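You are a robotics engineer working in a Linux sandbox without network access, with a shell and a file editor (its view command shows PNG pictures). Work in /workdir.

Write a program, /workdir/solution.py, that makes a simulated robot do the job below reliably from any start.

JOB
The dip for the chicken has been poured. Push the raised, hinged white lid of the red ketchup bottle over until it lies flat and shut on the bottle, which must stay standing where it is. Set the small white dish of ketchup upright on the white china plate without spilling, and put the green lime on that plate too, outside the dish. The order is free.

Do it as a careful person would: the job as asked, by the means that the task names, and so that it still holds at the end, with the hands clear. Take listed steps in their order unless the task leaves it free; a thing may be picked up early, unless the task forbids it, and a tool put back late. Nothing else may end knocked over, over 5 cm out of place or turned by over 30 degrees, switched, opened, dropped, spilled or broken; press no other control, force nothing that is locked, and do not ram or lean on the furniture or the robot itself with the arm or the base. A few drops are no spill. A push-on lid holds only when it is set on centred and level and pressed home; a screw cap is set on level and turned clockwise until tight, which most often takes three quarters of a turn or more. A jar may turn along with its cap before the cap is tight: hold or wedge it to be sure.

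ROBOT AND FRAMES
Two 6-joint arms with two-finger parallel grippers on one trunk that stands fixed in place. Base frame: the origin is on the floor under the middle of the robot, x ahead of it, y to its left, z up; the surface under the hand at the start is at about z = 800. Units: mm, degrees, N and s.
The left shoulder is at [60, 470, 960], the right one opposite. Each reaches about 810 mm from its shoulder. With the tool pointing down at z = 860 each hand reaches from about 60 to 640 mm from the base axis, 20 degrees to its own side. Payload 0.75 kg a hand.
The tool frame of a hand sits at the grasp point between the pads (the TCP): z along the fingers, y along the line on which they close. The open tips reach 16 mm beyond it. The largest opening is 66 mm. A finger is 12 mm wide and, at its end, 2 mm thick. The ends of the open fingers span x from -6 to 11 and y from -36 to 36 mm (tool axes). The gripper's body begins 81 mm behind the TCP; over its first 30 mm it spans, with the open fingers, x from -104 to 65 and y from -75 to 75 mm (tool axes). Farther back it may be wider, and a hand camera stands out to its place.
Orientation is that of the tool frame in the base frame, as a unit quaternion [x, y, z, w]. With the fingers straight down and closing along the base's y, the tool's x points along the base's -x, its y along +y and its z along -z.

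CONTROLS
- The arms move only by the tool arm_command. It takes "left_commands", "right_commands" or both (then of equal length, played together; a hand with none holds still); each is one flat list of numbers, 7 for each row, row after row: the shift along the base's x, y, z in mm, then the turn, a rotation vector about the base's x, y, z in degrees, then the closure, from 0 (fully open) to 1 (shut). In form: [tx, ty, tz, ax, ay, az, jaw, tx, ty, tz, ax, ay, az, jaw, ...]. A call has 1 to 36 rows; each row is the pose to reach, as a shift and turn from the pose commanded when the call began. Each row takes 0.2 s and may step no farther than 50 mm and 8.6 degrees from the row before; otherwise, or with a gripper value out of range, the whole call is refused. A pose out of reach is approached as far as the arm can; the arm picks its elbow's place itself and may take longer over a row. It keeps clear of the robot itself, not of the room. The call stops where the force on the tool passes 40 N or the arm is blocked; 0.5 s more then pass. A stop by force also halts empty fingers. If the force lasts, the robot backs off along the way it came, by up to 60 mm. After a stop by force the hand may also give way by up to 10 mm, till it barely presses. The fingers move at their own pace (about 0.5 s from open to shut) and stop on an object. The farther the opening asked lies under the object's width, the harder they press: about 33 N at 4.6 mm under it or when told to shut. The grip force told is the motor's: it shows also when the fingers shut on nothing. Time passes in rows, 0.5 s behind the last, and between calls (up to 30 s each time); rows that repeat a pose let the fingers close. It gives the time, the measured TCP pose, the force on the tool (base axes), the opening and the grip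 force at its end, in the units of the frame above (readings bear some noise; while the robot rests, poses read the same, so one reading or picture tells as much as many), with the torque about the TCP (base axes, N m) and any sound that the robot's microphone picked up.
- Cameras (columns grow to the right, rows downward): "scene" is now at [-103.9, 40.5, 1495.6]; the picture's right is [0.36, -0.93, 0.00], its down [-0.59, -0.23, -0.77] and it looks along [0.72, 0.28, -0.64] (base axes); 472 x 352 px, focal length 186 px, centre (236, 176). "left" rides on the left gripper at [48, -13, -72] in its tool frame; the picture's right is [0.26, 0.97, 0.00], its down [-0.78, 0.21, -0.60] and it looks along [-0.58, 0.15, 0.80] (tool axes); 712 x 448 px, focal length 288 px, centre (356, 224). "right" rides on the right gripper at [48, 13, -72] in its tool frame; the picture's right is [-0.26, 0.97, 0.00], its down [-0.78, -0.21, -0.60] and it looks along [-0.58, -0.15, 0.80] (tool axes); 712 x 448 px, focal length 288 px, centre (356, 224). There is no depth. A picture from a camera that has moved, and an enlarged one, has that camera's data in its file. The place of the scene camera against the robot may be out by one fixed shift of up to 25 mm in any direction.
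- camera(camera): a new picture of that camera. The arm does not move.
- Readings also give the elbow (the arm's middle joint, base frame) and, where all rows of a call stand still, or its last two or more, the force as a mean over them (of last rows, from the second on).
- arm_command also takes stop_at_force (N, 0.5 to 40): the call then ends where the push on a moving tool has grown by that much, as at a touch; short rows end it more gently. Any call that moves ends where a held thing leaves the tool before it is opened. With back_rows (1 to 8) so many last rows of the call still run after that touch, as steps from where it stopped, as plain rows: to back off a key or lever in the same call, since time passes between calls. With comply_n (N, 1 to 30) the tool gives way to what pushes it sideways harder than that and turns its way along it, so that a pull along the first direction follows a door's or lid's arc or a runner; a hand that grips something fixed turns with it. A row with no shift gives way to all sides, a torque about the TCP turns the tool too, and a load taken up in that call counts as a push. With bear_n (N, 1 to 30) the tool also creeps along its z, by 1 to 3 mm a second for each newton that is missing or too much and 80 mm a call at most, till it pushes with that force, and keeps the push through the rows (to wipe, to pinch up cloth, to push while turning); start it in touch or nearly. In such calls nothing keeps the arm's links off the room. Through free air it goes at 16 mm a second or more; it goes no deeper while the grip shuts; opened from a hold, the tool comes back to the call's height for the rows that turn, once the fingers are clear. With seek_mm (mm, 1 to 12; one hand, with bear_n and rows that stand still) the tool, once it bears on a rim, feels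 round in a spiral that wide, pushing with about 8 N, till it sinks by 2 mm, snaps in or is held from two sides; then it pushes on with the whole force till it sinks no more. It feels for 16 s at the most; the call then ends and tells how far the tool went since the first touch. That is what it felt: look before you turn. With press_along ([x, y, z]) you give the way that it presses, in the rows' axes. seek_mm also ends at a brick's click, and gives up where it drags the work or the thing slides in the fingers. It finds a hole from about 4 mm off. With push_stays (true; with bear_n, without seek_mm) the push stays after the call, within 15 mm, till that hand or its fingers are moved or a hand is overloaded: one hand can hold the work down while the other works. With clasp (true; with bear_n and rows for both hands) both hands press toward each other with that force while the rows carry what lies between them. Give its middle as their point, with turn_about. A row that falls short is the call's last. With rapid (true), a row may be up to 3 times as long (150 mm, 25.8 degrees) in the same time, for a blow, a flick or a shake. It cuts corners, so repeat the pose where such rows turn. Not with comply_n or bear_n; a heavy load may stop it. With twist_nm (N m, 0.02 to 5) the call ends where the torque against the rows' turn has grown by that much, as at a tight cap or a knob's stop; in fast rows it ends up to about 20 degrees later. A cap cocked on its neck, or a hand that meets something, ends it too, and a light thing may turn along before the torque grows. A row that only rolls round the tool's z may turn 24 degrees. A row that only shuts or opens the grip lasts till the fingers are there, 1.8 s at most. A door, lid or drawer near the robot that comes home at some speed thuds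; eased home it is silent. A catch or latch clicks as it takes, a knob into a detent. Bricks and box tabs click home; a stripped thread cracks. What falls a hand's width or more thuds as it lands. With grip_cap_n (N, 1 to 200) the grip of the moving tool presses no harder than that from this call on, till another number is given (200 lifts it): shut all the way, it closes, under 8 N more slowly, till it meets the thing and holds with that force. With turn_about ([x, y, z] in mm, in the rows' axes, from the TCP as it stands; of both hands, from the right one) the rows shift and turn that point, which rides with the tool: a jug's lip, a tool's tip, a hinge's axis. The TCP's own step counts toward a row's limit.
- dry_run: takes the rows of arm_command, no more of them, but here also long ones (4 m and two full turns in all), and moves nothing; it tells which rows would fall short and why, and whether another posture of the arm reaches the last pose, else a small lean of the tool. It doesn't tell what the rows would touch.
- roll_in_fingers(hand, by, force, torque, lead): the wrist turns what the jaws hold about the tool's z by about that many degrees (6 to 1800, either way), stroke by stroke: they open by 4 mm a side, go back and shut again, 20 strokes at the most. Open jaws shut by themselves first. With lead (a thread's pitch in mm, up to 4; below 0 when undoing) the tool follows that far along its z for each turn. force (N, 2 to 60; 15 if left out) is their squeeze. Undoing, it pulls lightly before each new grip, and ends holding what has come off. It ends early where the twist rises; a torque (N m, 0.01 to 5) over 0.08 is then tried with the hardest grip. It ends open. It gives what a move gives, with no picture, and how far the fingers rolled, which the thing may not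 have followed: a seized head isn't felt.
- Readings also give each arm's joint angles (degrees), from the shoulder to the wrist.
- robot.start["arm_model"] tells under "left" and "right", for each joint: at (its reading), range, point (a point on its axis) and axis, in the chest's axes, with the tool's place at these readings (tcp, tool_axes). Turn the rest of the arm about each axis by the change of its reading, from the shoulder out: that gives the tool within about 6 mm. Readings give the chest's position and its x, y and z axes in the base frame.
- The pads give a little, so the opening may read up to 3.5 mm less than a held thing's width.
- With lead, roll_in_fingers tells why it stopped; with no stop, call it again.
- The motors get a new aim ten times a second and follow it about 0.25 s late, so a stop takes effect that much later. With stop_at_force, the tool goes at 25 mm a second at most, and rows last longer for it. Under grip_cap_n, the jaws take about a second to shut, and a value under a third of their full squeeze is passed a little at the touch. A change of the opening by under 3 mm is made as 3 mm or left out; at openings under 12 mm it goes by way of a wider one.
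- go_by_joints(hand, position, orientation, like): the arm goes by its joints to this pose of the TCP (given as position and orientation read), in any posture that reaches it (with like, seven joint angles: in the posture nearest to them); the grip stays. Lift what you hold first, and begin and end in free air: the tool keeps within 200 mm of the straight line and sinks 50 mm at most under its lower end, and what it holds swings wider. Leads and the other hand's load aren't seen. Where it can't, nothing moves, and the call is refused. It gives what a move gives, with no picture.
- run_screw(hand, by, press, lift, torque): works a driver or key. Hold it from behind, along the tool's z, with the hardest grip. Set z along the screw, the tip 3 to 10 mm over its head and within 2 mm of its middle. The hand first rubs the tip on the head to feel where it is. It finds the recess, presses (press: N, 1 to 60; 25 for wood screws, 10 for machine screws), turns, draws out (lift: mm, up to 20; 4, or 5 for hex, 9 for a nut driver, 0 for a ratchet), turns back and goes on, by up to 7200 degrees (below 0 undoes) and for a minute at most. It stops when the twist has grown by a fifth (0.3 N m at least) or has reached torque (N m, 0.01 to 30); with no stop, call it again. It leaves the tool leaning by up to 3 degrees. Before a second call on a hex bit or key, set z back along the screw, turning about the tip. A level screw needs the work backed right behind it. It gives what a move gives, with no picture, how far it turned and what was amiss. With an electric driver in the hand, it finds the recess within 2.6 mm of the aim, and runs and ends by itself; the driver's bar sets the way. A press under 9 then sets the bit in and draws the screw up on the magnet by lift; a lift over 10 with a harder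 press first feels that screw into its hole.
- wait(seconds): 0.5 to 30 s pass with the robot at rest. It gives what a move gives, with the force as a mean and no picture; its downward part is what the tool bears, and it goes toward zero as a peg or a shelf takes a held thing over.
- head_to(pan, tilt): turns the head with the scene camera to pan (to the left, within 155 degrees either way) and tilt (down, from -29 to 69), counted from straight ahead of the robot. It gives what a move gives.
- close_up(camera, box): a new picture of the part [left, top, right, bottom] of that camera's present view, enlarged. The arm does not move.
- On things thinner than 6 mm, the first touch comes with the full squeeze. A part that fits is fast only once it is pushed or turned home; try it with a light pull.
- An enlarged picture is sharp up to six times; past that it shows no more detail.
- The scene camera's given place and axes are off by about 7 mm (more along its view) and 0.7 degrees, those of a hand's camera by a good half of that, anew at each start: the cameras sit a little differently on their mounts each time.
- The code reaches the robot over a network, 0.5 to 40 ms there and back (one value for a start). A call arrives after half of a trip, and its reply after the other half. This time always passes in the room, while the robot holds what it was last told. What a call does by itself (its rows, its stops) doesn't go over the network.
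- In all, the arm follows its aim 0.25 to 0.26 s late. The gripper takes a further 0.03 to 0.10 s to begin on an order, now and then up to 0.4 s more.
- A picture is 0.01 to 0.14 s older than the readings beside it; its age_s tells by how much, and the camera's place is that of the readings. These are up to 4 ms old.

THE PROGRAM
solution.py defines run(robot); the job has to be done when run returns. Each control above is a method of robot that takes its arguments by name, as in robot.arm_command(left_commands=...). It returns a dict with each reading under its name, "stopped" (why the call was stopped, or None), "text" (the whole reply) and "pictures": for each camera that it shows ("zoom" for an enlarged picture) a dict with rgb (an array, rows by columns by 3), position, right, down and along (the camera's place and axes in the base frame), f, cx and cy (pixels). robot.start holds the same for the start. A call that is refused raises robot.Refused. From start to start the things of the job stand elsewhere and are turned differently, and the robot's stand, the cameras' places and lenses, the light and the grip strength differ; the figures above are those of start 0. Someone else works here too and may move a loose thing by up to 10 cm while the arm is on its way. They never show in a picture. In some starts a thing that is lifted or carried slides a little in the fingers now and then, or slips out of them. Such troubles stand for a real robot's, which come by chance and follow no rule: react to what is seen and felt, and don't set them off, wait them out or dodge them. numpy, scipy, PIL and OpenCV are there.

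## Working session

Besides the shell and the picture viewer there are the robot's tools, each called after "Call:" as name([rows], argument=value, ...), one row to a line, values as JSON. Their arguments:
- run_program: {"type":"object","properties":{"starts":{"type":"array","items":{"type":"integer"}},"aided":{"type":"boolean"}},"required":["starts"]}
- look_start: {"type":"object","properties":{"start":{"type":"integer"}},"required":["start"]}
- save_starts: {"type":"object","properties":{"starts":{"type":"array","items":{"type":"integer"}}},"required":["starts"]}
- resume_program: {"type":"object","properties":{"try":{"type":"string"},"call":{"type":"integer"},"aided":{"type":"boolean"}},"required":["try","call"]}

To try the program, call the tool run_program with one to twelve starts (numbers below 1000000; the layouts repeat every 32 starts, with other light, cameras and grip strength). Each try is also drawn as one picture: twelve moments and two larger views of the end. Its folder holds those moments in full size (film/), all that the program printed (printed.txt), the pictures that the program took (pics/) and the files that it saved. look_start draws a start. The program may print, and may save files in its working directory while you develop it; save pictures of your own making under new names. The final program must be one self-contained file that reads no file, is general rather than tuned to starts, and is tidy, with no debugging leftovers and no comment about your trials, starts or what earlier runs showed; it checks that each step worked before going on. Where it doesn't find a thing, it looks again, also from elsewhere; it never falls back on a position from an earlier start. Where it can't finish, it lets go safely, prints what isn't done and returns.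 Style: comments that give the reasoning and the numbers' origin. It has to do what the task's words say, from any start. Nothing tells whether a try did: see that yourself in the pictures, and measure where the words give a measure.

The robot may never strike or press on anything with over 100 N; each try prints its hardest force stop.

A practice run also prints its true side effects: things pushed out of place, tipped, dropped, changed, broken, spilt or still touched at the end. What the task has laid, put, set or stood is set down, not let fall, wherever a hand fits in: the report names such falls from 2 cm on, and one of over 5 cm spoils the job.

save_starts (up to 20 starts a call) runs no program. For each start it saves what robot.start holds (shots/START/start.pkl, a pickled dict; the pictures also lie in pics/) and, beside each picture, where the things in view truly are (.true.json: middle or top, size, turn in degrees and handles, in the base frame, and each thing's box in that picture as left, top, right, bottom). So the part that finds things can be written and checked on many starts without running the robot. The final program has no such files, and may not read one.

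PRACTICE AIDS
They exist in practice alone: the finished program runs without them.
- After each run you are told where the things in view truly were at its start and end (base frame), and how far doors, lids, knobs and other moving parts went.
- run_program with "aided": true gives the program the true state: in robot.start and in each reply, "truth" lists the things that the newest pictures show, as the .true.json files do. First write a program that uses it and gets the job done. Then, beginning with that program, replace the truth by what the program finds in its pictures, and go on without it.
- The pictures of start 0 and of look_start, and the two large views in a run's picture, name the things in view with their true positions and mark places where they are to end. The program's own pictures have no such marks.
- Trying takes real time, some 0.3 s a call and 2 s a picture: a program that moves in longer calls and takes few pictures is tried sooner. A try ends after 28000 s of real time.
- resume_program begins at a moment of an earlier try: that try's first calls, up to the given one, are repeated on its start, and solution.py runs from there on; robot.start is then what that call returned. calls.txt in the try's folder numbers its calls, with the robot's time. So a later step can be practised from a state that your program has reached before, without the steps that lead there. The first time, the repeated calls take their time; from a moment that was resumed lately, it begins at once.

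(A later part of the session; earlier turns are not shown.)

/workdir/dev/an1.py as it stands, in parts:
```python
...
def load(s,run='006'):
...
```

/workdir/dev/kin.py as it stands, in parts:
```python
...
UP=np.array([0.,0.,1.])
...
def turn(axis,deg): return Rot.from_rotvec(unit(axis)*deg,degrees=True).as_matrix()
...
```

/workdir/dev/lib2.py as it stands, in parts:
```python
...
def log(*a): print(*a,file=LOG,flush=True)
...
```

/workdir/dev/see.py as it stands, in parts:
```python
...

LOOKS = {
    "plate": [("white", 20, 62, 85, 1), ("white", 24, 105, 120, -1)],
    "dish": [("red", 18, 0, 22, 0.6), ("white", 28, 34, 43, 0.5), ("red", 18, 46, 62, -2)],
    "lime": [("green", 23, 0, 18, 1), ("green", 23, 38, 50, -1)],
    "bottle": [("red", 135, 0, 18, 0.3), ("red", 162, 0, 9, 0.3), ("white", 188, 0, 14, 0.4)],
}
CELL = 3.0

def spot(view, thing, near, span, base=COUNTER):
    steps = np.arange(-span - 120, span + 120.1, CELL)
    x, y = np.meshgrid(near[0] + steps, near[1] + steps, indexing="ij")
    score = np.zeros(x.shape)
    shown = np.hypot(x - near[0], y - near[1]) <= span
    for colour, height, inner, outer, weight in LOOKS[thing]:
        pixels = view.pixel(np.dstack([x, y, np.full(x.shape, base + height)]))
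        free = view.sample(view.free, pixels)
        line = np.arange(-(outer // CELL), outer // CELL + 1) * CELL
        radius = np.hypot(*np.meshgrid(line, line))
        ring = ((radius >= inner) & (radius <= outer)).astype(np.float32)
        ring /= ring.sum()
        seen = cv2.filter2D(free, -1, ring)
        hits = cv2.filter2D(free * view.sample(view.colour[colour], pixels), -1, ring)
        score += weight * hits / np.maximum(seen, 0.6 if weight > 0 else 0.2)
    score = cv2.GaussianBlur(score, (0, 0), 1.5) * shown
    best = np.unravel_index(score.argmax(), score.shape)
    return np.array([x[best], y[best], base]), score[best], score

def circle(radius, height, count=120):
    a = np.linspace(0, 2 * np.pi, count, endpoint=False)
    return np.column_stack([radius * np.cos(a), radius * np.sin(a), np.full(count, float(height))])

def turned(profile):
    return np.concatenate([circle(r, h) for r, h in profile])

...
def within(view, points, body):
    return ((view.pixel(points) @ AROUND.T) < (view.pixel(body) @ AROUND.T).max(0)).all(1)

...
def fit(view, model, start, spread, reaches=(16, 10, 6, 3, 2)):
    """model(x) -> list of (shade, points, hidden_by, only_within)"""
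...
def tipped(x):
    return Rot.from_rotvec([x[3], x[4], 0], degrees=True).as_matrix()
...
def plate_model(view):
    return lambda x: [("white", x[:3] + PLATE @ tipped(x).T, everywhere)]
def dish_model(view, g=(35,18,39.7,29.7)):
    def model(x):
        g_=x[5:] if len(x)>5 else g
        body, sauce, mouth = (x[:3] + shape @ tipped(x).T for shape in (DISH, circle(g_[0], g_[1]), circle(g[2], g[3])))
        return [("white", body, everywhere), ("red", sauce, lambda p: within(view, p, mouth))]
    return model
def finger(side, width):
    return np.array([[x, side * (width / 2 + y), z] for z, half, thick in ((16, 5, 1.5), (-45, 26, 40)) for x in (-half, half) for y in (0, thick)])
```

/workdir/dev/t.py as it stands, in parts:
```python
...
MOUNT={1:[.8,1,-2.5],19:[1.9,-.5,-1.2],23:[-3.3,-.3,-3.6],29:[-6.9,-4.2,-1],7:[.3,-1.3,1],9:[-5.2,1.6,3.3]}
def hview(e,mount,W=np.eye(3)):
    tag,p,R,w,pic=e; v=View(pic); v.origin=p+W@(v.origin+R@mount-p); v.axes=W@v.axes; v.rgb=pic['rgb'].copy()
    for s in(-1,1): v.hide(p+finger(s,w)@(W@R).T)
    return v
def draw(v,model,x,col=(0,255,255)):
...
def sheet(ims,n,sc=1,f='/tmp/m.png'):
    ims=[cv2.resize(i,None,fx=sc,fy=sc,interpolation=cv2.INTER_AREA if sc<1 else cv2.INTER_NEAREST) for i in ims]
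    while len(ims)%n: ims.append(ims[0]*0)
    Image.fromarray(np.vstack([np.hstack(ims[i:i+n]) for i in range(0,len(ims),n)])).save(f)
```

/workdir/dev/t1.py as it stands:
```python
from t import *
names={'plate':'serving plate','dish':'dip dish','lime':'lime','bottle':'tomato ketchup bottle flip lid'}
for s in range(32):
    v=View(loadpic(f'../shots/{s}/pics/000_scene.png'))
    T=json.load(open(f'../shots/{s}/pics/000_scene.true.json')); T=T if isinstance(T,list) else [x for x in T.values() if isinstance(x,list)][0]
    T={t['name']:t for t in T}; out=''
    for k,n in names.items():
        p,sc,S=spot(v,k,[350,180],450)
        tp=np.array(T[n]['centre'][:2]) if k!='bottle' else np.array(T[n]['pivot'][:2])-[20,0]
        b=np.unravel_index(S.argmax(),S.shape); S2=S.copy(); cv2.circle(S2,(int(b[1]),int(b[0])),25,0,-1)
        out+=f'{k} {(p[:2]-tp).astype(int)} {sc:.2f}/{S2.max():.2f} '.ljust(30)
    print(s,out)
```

```bash
cd /workdir/dev; python - <<'E'
s=open('see.py').read()
a=s.index('LOOKS = {'); b=s.index('CELL = 3.0')
s=s[:a]+'''LOOKS = {
    "plate": [("white", 20, 62, 85, True), ("white", 24, 105, 120, False)],
    "dish": [("red", 18, 0, 22, True), ("white", 28, 35, 43, True), ("red", 18, 46, 62, False)],
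    "lime": [("green", 23, 0, 18, True), ("green", 23, 38, 50, False)],
    "bottle": [("red", 115, 0, 21, True), ("red", 143, 0, 9, True), ("white", 180, 0, 14, True)],
}
'''+s[b:]
s=s.replace('score = np.zeros(x.shape)','score = np.ones(x.shape)').replace('inner, outer, weight in','inner, outer, wanted in')
s=s.replace('score += weight * hits / np.maximum(seen, 0.6 if weight > 0 else 0.2)','score *= hits / np.maximum(seen, 0.6) if wanted else 1 - hits / np.maximum(seen, 0.2)')
open('see.py','w').write(s)
E
python t1.py | awk 'NR%3==0'
cat > t2.py <<'E'
from t import *
ims=[]
for s in MOUNT:
    D=pickle.load(open(f'../runs/010_start{s}/log.pkl','rb')); T=D['truth']; print(s)
    for e in D['pics']:
        k={'plate_hi':'plate','tips':'plate','dish':'dish'}.get(e[0])
        if not k: continue
        v=hview(e,MOUNT[s]); tp=np.r_[T['serving plate' if k=='plate' else 'dip dish']['centre'][:2],800]
        t0=time.time()
        p,sc,S=spot(v,k,tp,130)
        m=(plate_model if k=='plate' else dish_model)(v)
        x0=np.r_[p,0,0]; sp=np.array([30,30,30,5,5.])
        x,n,c,r=fit(v,m,x0,sp)
        W=tipped(x).T; pos=e[1]+W@(x[:3]-e[1])
        o=f'  {k} {(p-tp)[:2]} {sc:.2f} tilt {x[3:]} err {pos-tp} {n}/{c} rms {r[abs(r)<1].std():.2f} {time.time()-t0:.2f}s'
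        if k=='dish':
            x2,n,c,r=fit(v,m,np.r_[x,35,18],np.r_[sp,9,9],(4,2,2)); o+=f' | {x2[3:]} {x2[:3]-x[:3]} {n}/{c} {r[abs(r)<1].std():.2f}'
        print(o); 
        if s in(23,29): ims.append(draw(v,m,x)[:330,100:612])
sheet(ims,4,.9)
E
python t2.py
```

```text
2 plate [13  7] 0.99/0.57       dish [15  7] 0.70/0.32        lime [14 11] 0.94/0.00        bottle [7 1] 0.97/0.18        
5 plate [2 7] 0.99/0.48         dish [-4  8] 0.64/0.32        lime [-1  8] 0.86/0.00        bottle [ 2 -2] 0.99/0.34      
8 plate [-5 -7] 0.98/0.50       dish [-8 -4] 0.51/0.27        lime [-6 -3] 0.94/0.00        bottle [ -5 -10] 0.96/0.25    
11 plate [ 7 -2] 0.96/0.52       dish [ 5 -9] 0.60/0.35        lime [ 9 -7] 0.94/0.00        bottle [4 0] 0.95/0.12        
14 plate [ 11 -10] 0.99/0.57     dish [  8 -10] 0.64/0.27      lime [ 7 -8] 0.96/0.00        bottle [  7 -15] 0.96/0.19    
17 plate [38 -4] 0.94/0.43       dish [35  4] 0.68/0.32        lime [29  2] 0.95/0.00        bottle [ 38 -13] 0.99/0.10    
20 plate [9 4] 0.96/0.51         dish [8 8] 0.54/0.25          lime [5 6] 0.99/0.00          bottle [6 1] 0.93/0.27        
23 plate [7 5] 0.94/0.55         dish [7 4] 0.41/0.25          lime [9 3] 0.89/0.00          bottle [ 4 -1] 0.91/0.21      
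26 plate [11  7] 0.94/0.58       dish [ 9 17] 0.55/0.28        lime [ 6 13] 0.93/0.00        bottle [11 -5] 0.98/0.16      
29 plate [  1 -12] 0.96/0.56     dish [ -1 -10] 0.74/0.34      lime [ -4 -11] 0.96/0.00      bottle [  4 -15] 0.98/0.19    
1
  plate [ -1. -13.] 0.99 tilt [-2.4  1.2] err [ 1.  -4.2  1.4] 64/64 rms 0.10 0.03s
  plate [ 2. -7.] 0.98 tilt [-2.5  1.1] err [ 1.2 -1.6  1.3] 52/52 rms 0.12 0.03s
  plate [-1. -1.] 0.92 tilt [-2.6  1.2] err [ 1.4 -1.3  1.5] 46/46 rms 0.10 0.03s
  dish [-1. -1.] 0.56 tilt [-4.   0.6] err [1.3 5.2 2.1] 144/144 rms 0.27 0.04s | [-3.5  0.3 35.2 17.1] [ 0.2  0.3 -0.2] 144/144 0.17
  dish [-1.  5.] 0.52 tilt [-3.7  0.1] err [0.2 8.5 2.4] 116/119 rms 0.37 0.04s | [-3.4 -0.  35.1 17.3] [0.2 0.2 0. ] 108/115 0.20
19
  plate [ 2. -4.] 0.97 tilt [-0.2  0.7] err [ 2.4 -4.1  3.1] 60/60 rms 0.13 0.02s
  plate [ 5. -4.] 0.93 tilt [-0.4  0.6] err [ 2.4 -2.7  2.5] 54/54 rms 0.10 0.02s
  plate [2. 2.] 0.91 tilt [-0.4  0.6] err [ 2.4 -2.7  2.5] 46/46 rms 0.14 0.02s
  dish [-1.  2.] 0.56 tilt [-2.1 -0.3] err [-1.3  5.5  0.2] 133/144 rms 0.33 0.03s | [-1.7  0.1 34.8 17.1] [-0.2  0.1  0.3] 144/144 0.15
  dish [-4.  2.] 0.51 tilt [-1.3  0.4] err [-0.3  4.9 -0.4] 105/122 rms 0.29 0.04s | [-1.2 -0.5 35.  16.6] [0.4 0.1 0.8] 119/121 0.27
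23
  plate [  5. -10.] 0.98 tilt [-0.9 -0.3] err [ 0.9 -6.6  2.9] 60/60 rms 0.08 0.02s
  plate [  5. -10.] 0.98 tilt [-1.1 -0.5] err [ 0.9 -5.2  2. ] 51/51 rms 0.12 0.02s
  plate [ 2. -1.] 0.85 tilt [-1.2 -0.3] err [ 1.4 -5.   2. ] 42/42 rms 0.14 0.02s
  dish [ 2. -1.] 0.56 tilt [-2.9  0.1] err [2.3 5.2 3.3] 144/144 rms 0.31 0.04s | [-2.7 -0.1 34.9 17.3] [0.1 0.1 0.2] 144/144 0.17
  dish [2. 2.] 0.51 tilt [-2.4 -0.3] err [2.1 5.7 2.4] 97/110 rms 0.33 0.04s | [-2.3 -1.2 35.  16.6] [0.5 0.1 0.6] 110/110 0.27
29
  plate [ 8. -4.] 0.99 tilt [ 0.6 -0.8] err [ 3.6 -3.8  2.3] 59/59 rms 0.12 0.02s
  plate [ 8. -1.] 0.99 tilt [ 0.3 -0.8] err [ 3.7 -2.2  1.5] 52/52 rms 0.10 0.02s
  plate [5. 5.] 0.80 tilt [ 0.2 -0.7] err [ 3.9 -2.   2. ] 41/41 rms 0.12 0.02s
  dish [2. 2.] 0.59 tilt [-0.9  0.9] err [2.9 4.1 2.3] 144/144 rms 0.28 0.04s | [-0.8  0.4 35.  17.1] [0.2 0.1 0.2] 144/144 0.18
  dish [2. 5.] 0.50 tilt [-1.1  0.7] err [2.2 6.6 3.1] 97/97 rms 0.31 0.04s | [-1.   0.2 35.1 17.2] [ 0.4  0.1 -0.1] 97/97 0.15
7
  plate [-4.  2.] 0.99 tilt [2.3 1.3] err [ 1.5 -4.2  0.7] 65/65 rms 0.15 0.03s
  plate [-4.  2.] 0.99 tilt [2.1 1.3] err [ 2.  -2.9  0.4] 56/56 rms 0.13 0.02s
  plate [-4.  2.] 0.98 tilt [1.8 1.5] err [ 2.6 -2.3  0.4] 47/47 rms 0.11 0.02s
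  dish [-7.  2.] 0.49 tilt [1.  1.5] err [-1.7  3.8 -3.1] 144/144 rms 0.34 0.04s | [ 1.5  1.5 34.9 17. ] [0.  0.2 0.3] 144/144 0.19
  dish [-7.  2.] 0.46 tilt [1.6 2.1] err [-1.1  0.1 -3.8] 104/117 rms 0.27 0.04s | [ 2.   1.2 35.1 16.6] [0.6 0.3 0.4] 116/116 0.27
9
  plate [8. 8.] 0.96 tilt [ 2.9 -0.7] err [ 4.5 -3.3  0.7] 63/63 rms 0.12 0.02s
  plate [2. 2.] 0.98 tilt [ 2.6 -0.6] err [ 4.  -2.3  0.6] 56/57 rms 0.17 0.02s
  plate [-1.  5.] 0.94 tilt [ 2.5 -0.3] err [ 4.5 -2.1  1. ] 46/46 rms 0.12 0.02s
  dish [-1.  5.] 0.56 tilt [ 1.1 -0. ] err [ 0.5  6.1 -2.1] 144/144 rms 0.28 0.04s | [ 1.5 -0.7 35.2 16.8] [ 0.4  0.3 -0.1] 144/144 0.18
  dish [-4.  5.] 0.48 tilt [1.  0.3] err [ 0.3  4.1 -2.4] 110/117 rms 0.35 0.04s | [ 1.7 -0.6 35.3 17. ] [0.8 0.3 0. ] 117/117 0.28
```

View /tmp/m.png

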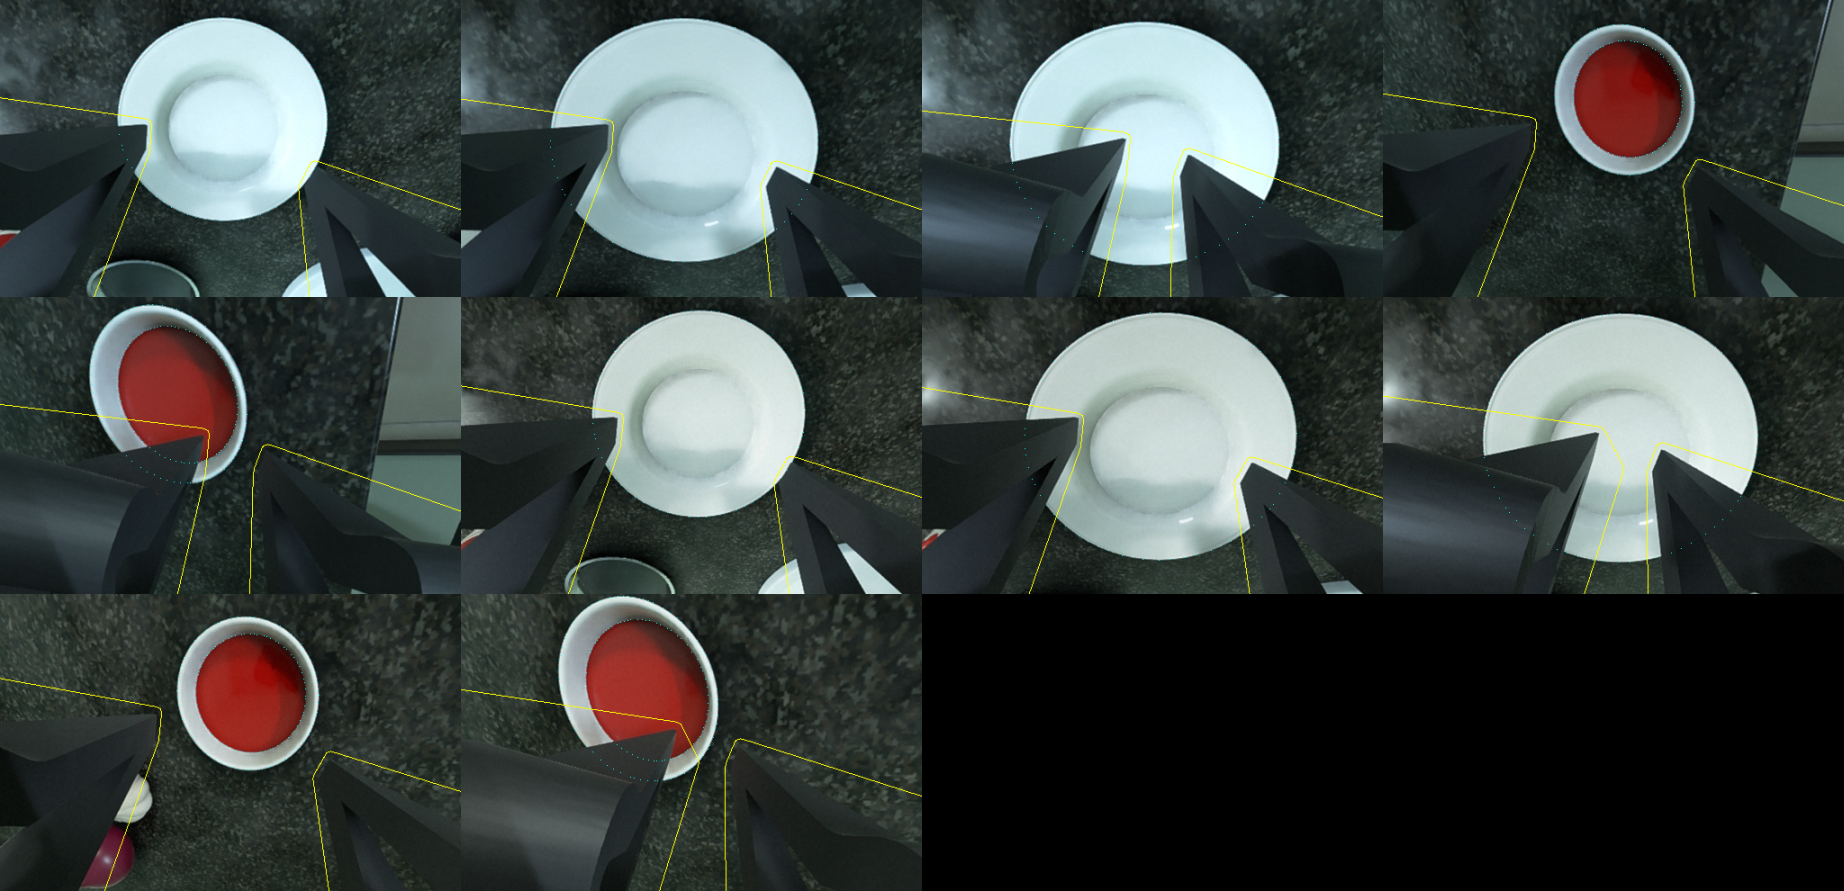

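```bash
cd /workdir/dev; python - <<'E'
s=open('see.py').read()
a=s.index('LOOKS = {'); b=s.index('CELL = 3.0')
s=s[:a]+'''LOOKS = {
    "plate": [("white", 20, 62, 85, 0, 1), ("white", 24, 105, 120, 0.9, 0)],
    "dish": [("red", 18, 0, 24, 0.2, 1), ("white", 28, 35, 43, 0.05, 0.4), ("red", 18, 48, 75, 0.15, 0)],
    "lime": [("green", 23, 0, 18, 0, 1), ("green", 23, 38, 50, 0.7, 0)],
    "bottle": [("red", 115, 0, 21, 0, 1), ("red", 143, 0, 9, 0, 1), ("white", 180, 0, 14, 0, 1)],
}
'''+s[b:]
s=s.replace('inner, outer, wanted in','inner, outer, bad, good in')
s=s.replace('score *= hits / np.maximum(seen, 0.6) if wanted else 1 - hits / np.maximum(seen, 0.2)','score *= np.clip((hits / np.maximum(seen, 0.5) - bad) / (good - bad), 0, 1)')
s=s.replace('for z, half, thick in ((16, 5, 1.5), (-45, 26, 40)) for x in (-half, half)','for z, half, thick in ((16, 5, 1.5), (-45, 17, 40)) for x in (-half, half)')
s=s.replace('DISH, circle(g_[0], g_[1])','DISH, circle(g_[0], g_[1])').replace('g=(35,18,39.7,29.7)','g=(35.05,17,39.7,29.7)')
s+='''
BALL = turned([(np.cos(a), np.sin(a)) for a in np.radians(np.arange(-84, 85, 7))])[::2]
def lime_model(view, g=(28.5,23.5)):
    def model(x):
        a,b=x[4:] if len(x)>4 else g
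        return [("green", x[:3] + [0, 0, 23] + (BALL * [a,b,b]) @ turn(UP, x[3]).T, everywhere)]
    return model
def cap_model(view, g=(20.5,176,195,20,197,2,11,20.5)):
    def model(x):
        rc,h0,h1,hx,hz,l0,l1,rl = x[5:] if len(x)>5 else g
        hinge=np.array([hx,0,hz])
        cap=turned([(rc,h0),(rc,h1)])
        lid=(turned([(rl,195+l0),(rl,195+l1)])-hinge)@turn([0,1,0],x[4]).T+hinge
        cap,lid=(x[:3]+shape@turn(UP,x[3]).T for shape in (cap,lid))
        return [("white",cap,lambda p:~within(view,p,lid)),("white",lid,lambda p:~within(view,p,cap))]
    return model
'''
open('see.py','w').write(s)
E
python t1.py | awk '{print $1, $0}' | cut -c1-130 | awk 'NR%4==0'
cat > t3.py <<'E'
from t import *
ims=[];G=[]
for s in MOUNT:
    D=pickle.load(open(f'../runs/010_start{s}/log.pkl','rb')); T=D['truth']; print(s)
    e=D['pics'][1]; v=hview(e,MOUNT[s]); x=fit(v,plate_model(v),np.r_[T['serving plate']['centre'][:2],800,0,0],np.array([30,30,30,5,5.]))[0]; W=tipped(x).T
    dz=(e[1]+W@(x[:3]-e[1]))[2]-800
    for e in D['pics']:
        v=hview(e,MOUNT[s],W)
        if e[0]=='lime':
            tp=np.r_[T['lime']['centre'][:2],800]; p,sc,S=spot(v,'lime',tp,130); m=lime_model(v)
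            best=max((fit(v,m,np.r_[p,y],np.array([30,30,30,100.])) for y in (0,60,120)),key=lambda o:o[1]); x,n,c,r=best
            x2,n2,c2,r2=fit(v,m,np.r_[x[:2],800+dz,x[3],28.5,23.5],np.array([30,30,.01,100,9,9.]),(6,3,2))
            print(f'  lime {sc:.2f} err {x[:3]-tp} dz {dz:.1f} yaw {x[3]%180:.0f} true {T["lime"]["yaw"]%180} {n}/{c} | {x2[4:]} {n2}')
        if e[0]=='cap':
            tp=np.r_[np.array(T['tomato ketchup bottle flip lid']['pivot'][:2])-[20,0],800]; p,sc,S=spot(v,'bottle',tp,130); m=cap_model(v)
            x,n,c,r=fit(v,m,np.r_[tp,0,110],np.array([30,30,30,50,30.]))
            x2,n2,c2,r2=fit(v,m,np.r_[x[:4],110,20.5,176,195,20,197,2,11,20.5],np.array([30,30,30,50,.01,.01,9,.01,.01,.01,9,9,9]),(6,3,2))
            print(f'  cap {(p-tp)[:2]} {sc:.2f} err {x[:3]-tp} {x[3:]} {n}/{c} | {x2[:3]-tp} {x2[3:]} {n2}'); G.append(x2[5:])
            if s in (7,19,29): ims.append(draw(v,m,x2)[:260,230:490])
print(np.median(G,0))
sheet(ims,4,1.7)
E
python t3.py
```

```text
3 3 plate [2 4] 0.97/0.53         dish [2 2] 0.88/0.20          lime [0 5] 0.84/0.00          bottle [ 4 -4] 0.97/0.11      
7 7 plate [14 -3] 0.95/0.48       dish [ 8 -3] 0.86/0.19        lime [ 9 -2] 0.95/0.00        bottle [20 -6] 0.98/0.15      
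11 11 plate [ 7 -2] 0.95/0.51       dish [ 8 -9] 0.84/0.48        lime [ 9 -7] 0.92/0.00        bottle [4 0] 0.95/0.12        
15 15 plate [-7  1] 0.98/0.48       dish [-6 -1] 0.85/0.25        lime [-4  2] 0.90/0.00        bottle [-7 -2] 0.95/0.17      
19 19 plate [23  3] 0.95/0.40       dish [24 10] 0.92/0.19        lime [21  5] 0.80/0.00        bottle [23 -5] 0.99/0.20      
23 23 plate [7 5] 0.94/0.50         dish [7 7] 0.81/0.36          lime [6 3] 0.87/0.00          bottle [ 4 -1] 0.91/0.21      
27 27 plate [16 13] 0.93/0.48       dish [15 16] 0.78/0.18        lime [11 13] 0.95/0.00        bottle [17  4] 0.96/0.06      
31 31 plate [11 -3] 0.97/0.44       dish [6 3] 0.82/0.21          lime [ 5 -2] 0.90/0.00        bottle [11 -9] 0.99/0.07      
1
  lime 0.97 err [-4.4 -5.7  2.3] dz 1.3 yaw 50 true 45.0 66/72 | [28.4 24. ] 63
  lime 0.96 err [-3.8 -4.5  1.7] dz 1.3 yaw 52 true 45.0 62/72 | [28.3 23.9] 61
  cap [ 2. -4.] 0.94 err [  7.2 -14.   -7.6] [  6.1 104.9] 94/144 | [ 1.1 -4.8  0.6] [  3.  110.   20.5 181.1 195.   20.  197.    2.2   3.1  20.7] 136
  cap [ -1. -40.] 0.00 err [ 3.4 -4.4  0.8] [  4.5 109.6] 87/128 | [ 2.5 -2.8  2. ] [  3.8 110.   20.5 180.4 195.   20.  197.    2.   12.1  20.5] 122
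  cap [ 11. -13.] 0.96 err [10.3 -8.4 -3.3] [  6.9 106. ] 79/144 | [ 4.  -0.9  1. ] [  4.2 110.   20.5 181.  195.   20.  197.    1.5  11.7  20.4] 138
19
  lime 0.95 err [-0.3 -0.7  3.5] dz 2.5 yaw 131 true 137.0 46/72 | [28.  24.2] 54
  lime 0.95 err [ 1.5 -0.6  0.5] dz 2.5 yaw 121 true 137.0 44/72 | [27.7 24. ] 50
  cap [ 32. -13.] 0.00 err [ 6.9 -9.2 -3.2] [  1.7 103.4] 75/128 | [ 3.5 -3.5  1.2] [ -3.  110.   20.5 180.7 195.   20.  197.    3.2  10.9  21.1] 122
  cap [ 14. -13.] 0.97 err [ 11.7 -11.5  -3.7] [  1.1 102.9] 87/144 | [ 4.7 -3.   0.9] [ -9.4 110.   20.5 180.4 195.   20.  197.    7.7   7.3  21.6] 113
23
  lime 0.93 err [-4.7 -6.5  2.1] dz 2.1 yaw 151 true 155.0 47/72 | [27.9 24.3] 60
  lime 0.94 err [-3.5 -6.1  0.9] dz 2.1 yaw 151 true 155.0 44/72 | [27.7 23.9] 53
  cap [ -4. -10.] 0.92 err [  1.3 -12.9  -1. ] [ -1.2 117.1] 83/144 | [-2.1 -7.6  2.5] [  2.  110.   20.5 180.8 195.   20.  197.    1.5   2.7  20.6] 131
  cap [ 29. -16.] 0.00 err [-3.2 -5.8  4.5] [  0.9 112. ] 97/117 | [-2.3 -7.1  3.5] [  2.1 110.   20.5 180.  195.   20.  197.    1.6  12.   20.4] 110
  cap [  8. -22.] 0.90 err [  5.7 -15.5  -0.6] [  4.5 105.5] 81/144 | [-0.3 -6.8  4.3] [  2.4 110.   20.5 180.3 195.   20.  197.    1.6   3.3  20.6] 132
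29
  lime 0.96 err [-1.3 -6.1  5.1] dz 1.5 yaw 73 true 69.0 66/72 | [28.9 24.1] 63
  lime 0.95 err [-1.6 -5.6  3.9] dz 1.5 yaw 72 true 69.0 64/72 | [28.8 24. ] 54
  cap [-1. -7.] 0.90 err [  5.  -16.9  -7.8] [  8.  105.5] 93/144 | [ 0.1 -8.4 -0.1] [  5.5 110.   20.5 180.5 195.   20.  197.    1.6   4.   20.6] 133
  cap [-250. -250.] 0.00 err [-3.7 -6.9  2.3] [  3.6 114. ] 94/111 | [ -1.9 -10.   -0.1] [  5.7 110.   20.5 177.1 195.   20.  197.    2.   13.8  20.4] 100
  cap [ 14. -19.] 0.71 err [  6.2 -17.   -2.6] [  7.5 108.7] 75/144 | [ 0.9 -9.3  2. ] [  7.5 110.   20.5 179.9 195.   20.  197.    0.5   4.9  20.4] 114
7
  lime 0.97 err [-0.5 -2.6  2.5] dz 0.5 yaw 55 true 61.0 56/72 | [28.2 24.2] 65
  lime 0.97 err [ 0.1 -1.5  1.3] dz 0.5 yaw 56 true 61.0 53/72 | [27.9 24. ] 58
  cap [17.  8.] 0.88 err [ 15.1  -7.7 -12.2] [-6.  98.2] 103/144 | [10.8 -3.3 -8.2] [-12.  110.   20.5 179.3 195.   20.  197.    5.2   2.2  21.7] 120
  cap [-250. -250.] 0.00 err [ 16.6  -5.5 -12.2] [-6.4 98.7] 62/114 | [12.2 -1.1 -8.2] [-13.2 110.   20.5 178.8 195.   20.  197.   12.8   9.4  22.5] 93
  cap [26.  2.] 0.65 err [17.2 -3.4 -9.8] [-5.7 99.2] 83/144 | [ 9.7  2.7 -5. ] [-13.7 110.   20.5 179.1 195.   20.  197.   12.1  17.3  22.1] 126
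9
  lime 0.97 err [2.1 2.  0.6] dz 0.6 yaw 175 true 7.0 47/72 | [28.  24.3] 56
  lime 0.96 err [1.4 1.5 0.6] dz 0.6 yaw 2 true 7.0 43/72 | [27.7 23.9] 51
  cap [ 2. -4.] 0.75 err [  9.5 -13.1 -12.6] [ -0.3 102.4] 92/144 | [ 4.5 -4.5 -5.1] [ -5.  110.   20.5 180.9 195.   20.  197.    3.3  10.7  21. ] 136
  cap [-250. -250.] 0.00 err [ 3.1 -4.  -4.3] [ -4. 109.] 100/108 | [ 3.4 -4.7 -4.9] [ -5.6 110.   20.5 176.  195.   20.  197.    3.6  11.   21.1] 99
  cap [ 23. -10.] 0.36 err [ 10.6 -13.   -8.2] [ -0.2 102.5] 84/144 | [ 4.6 -5.  -3.6] [ -6.5 110.   20.5 180.5 195.   20.  197.   -1.8  12.   20.4] 80
[ 20.5 180.4 195.   20.  197.    2.   10.7  20.6]
```

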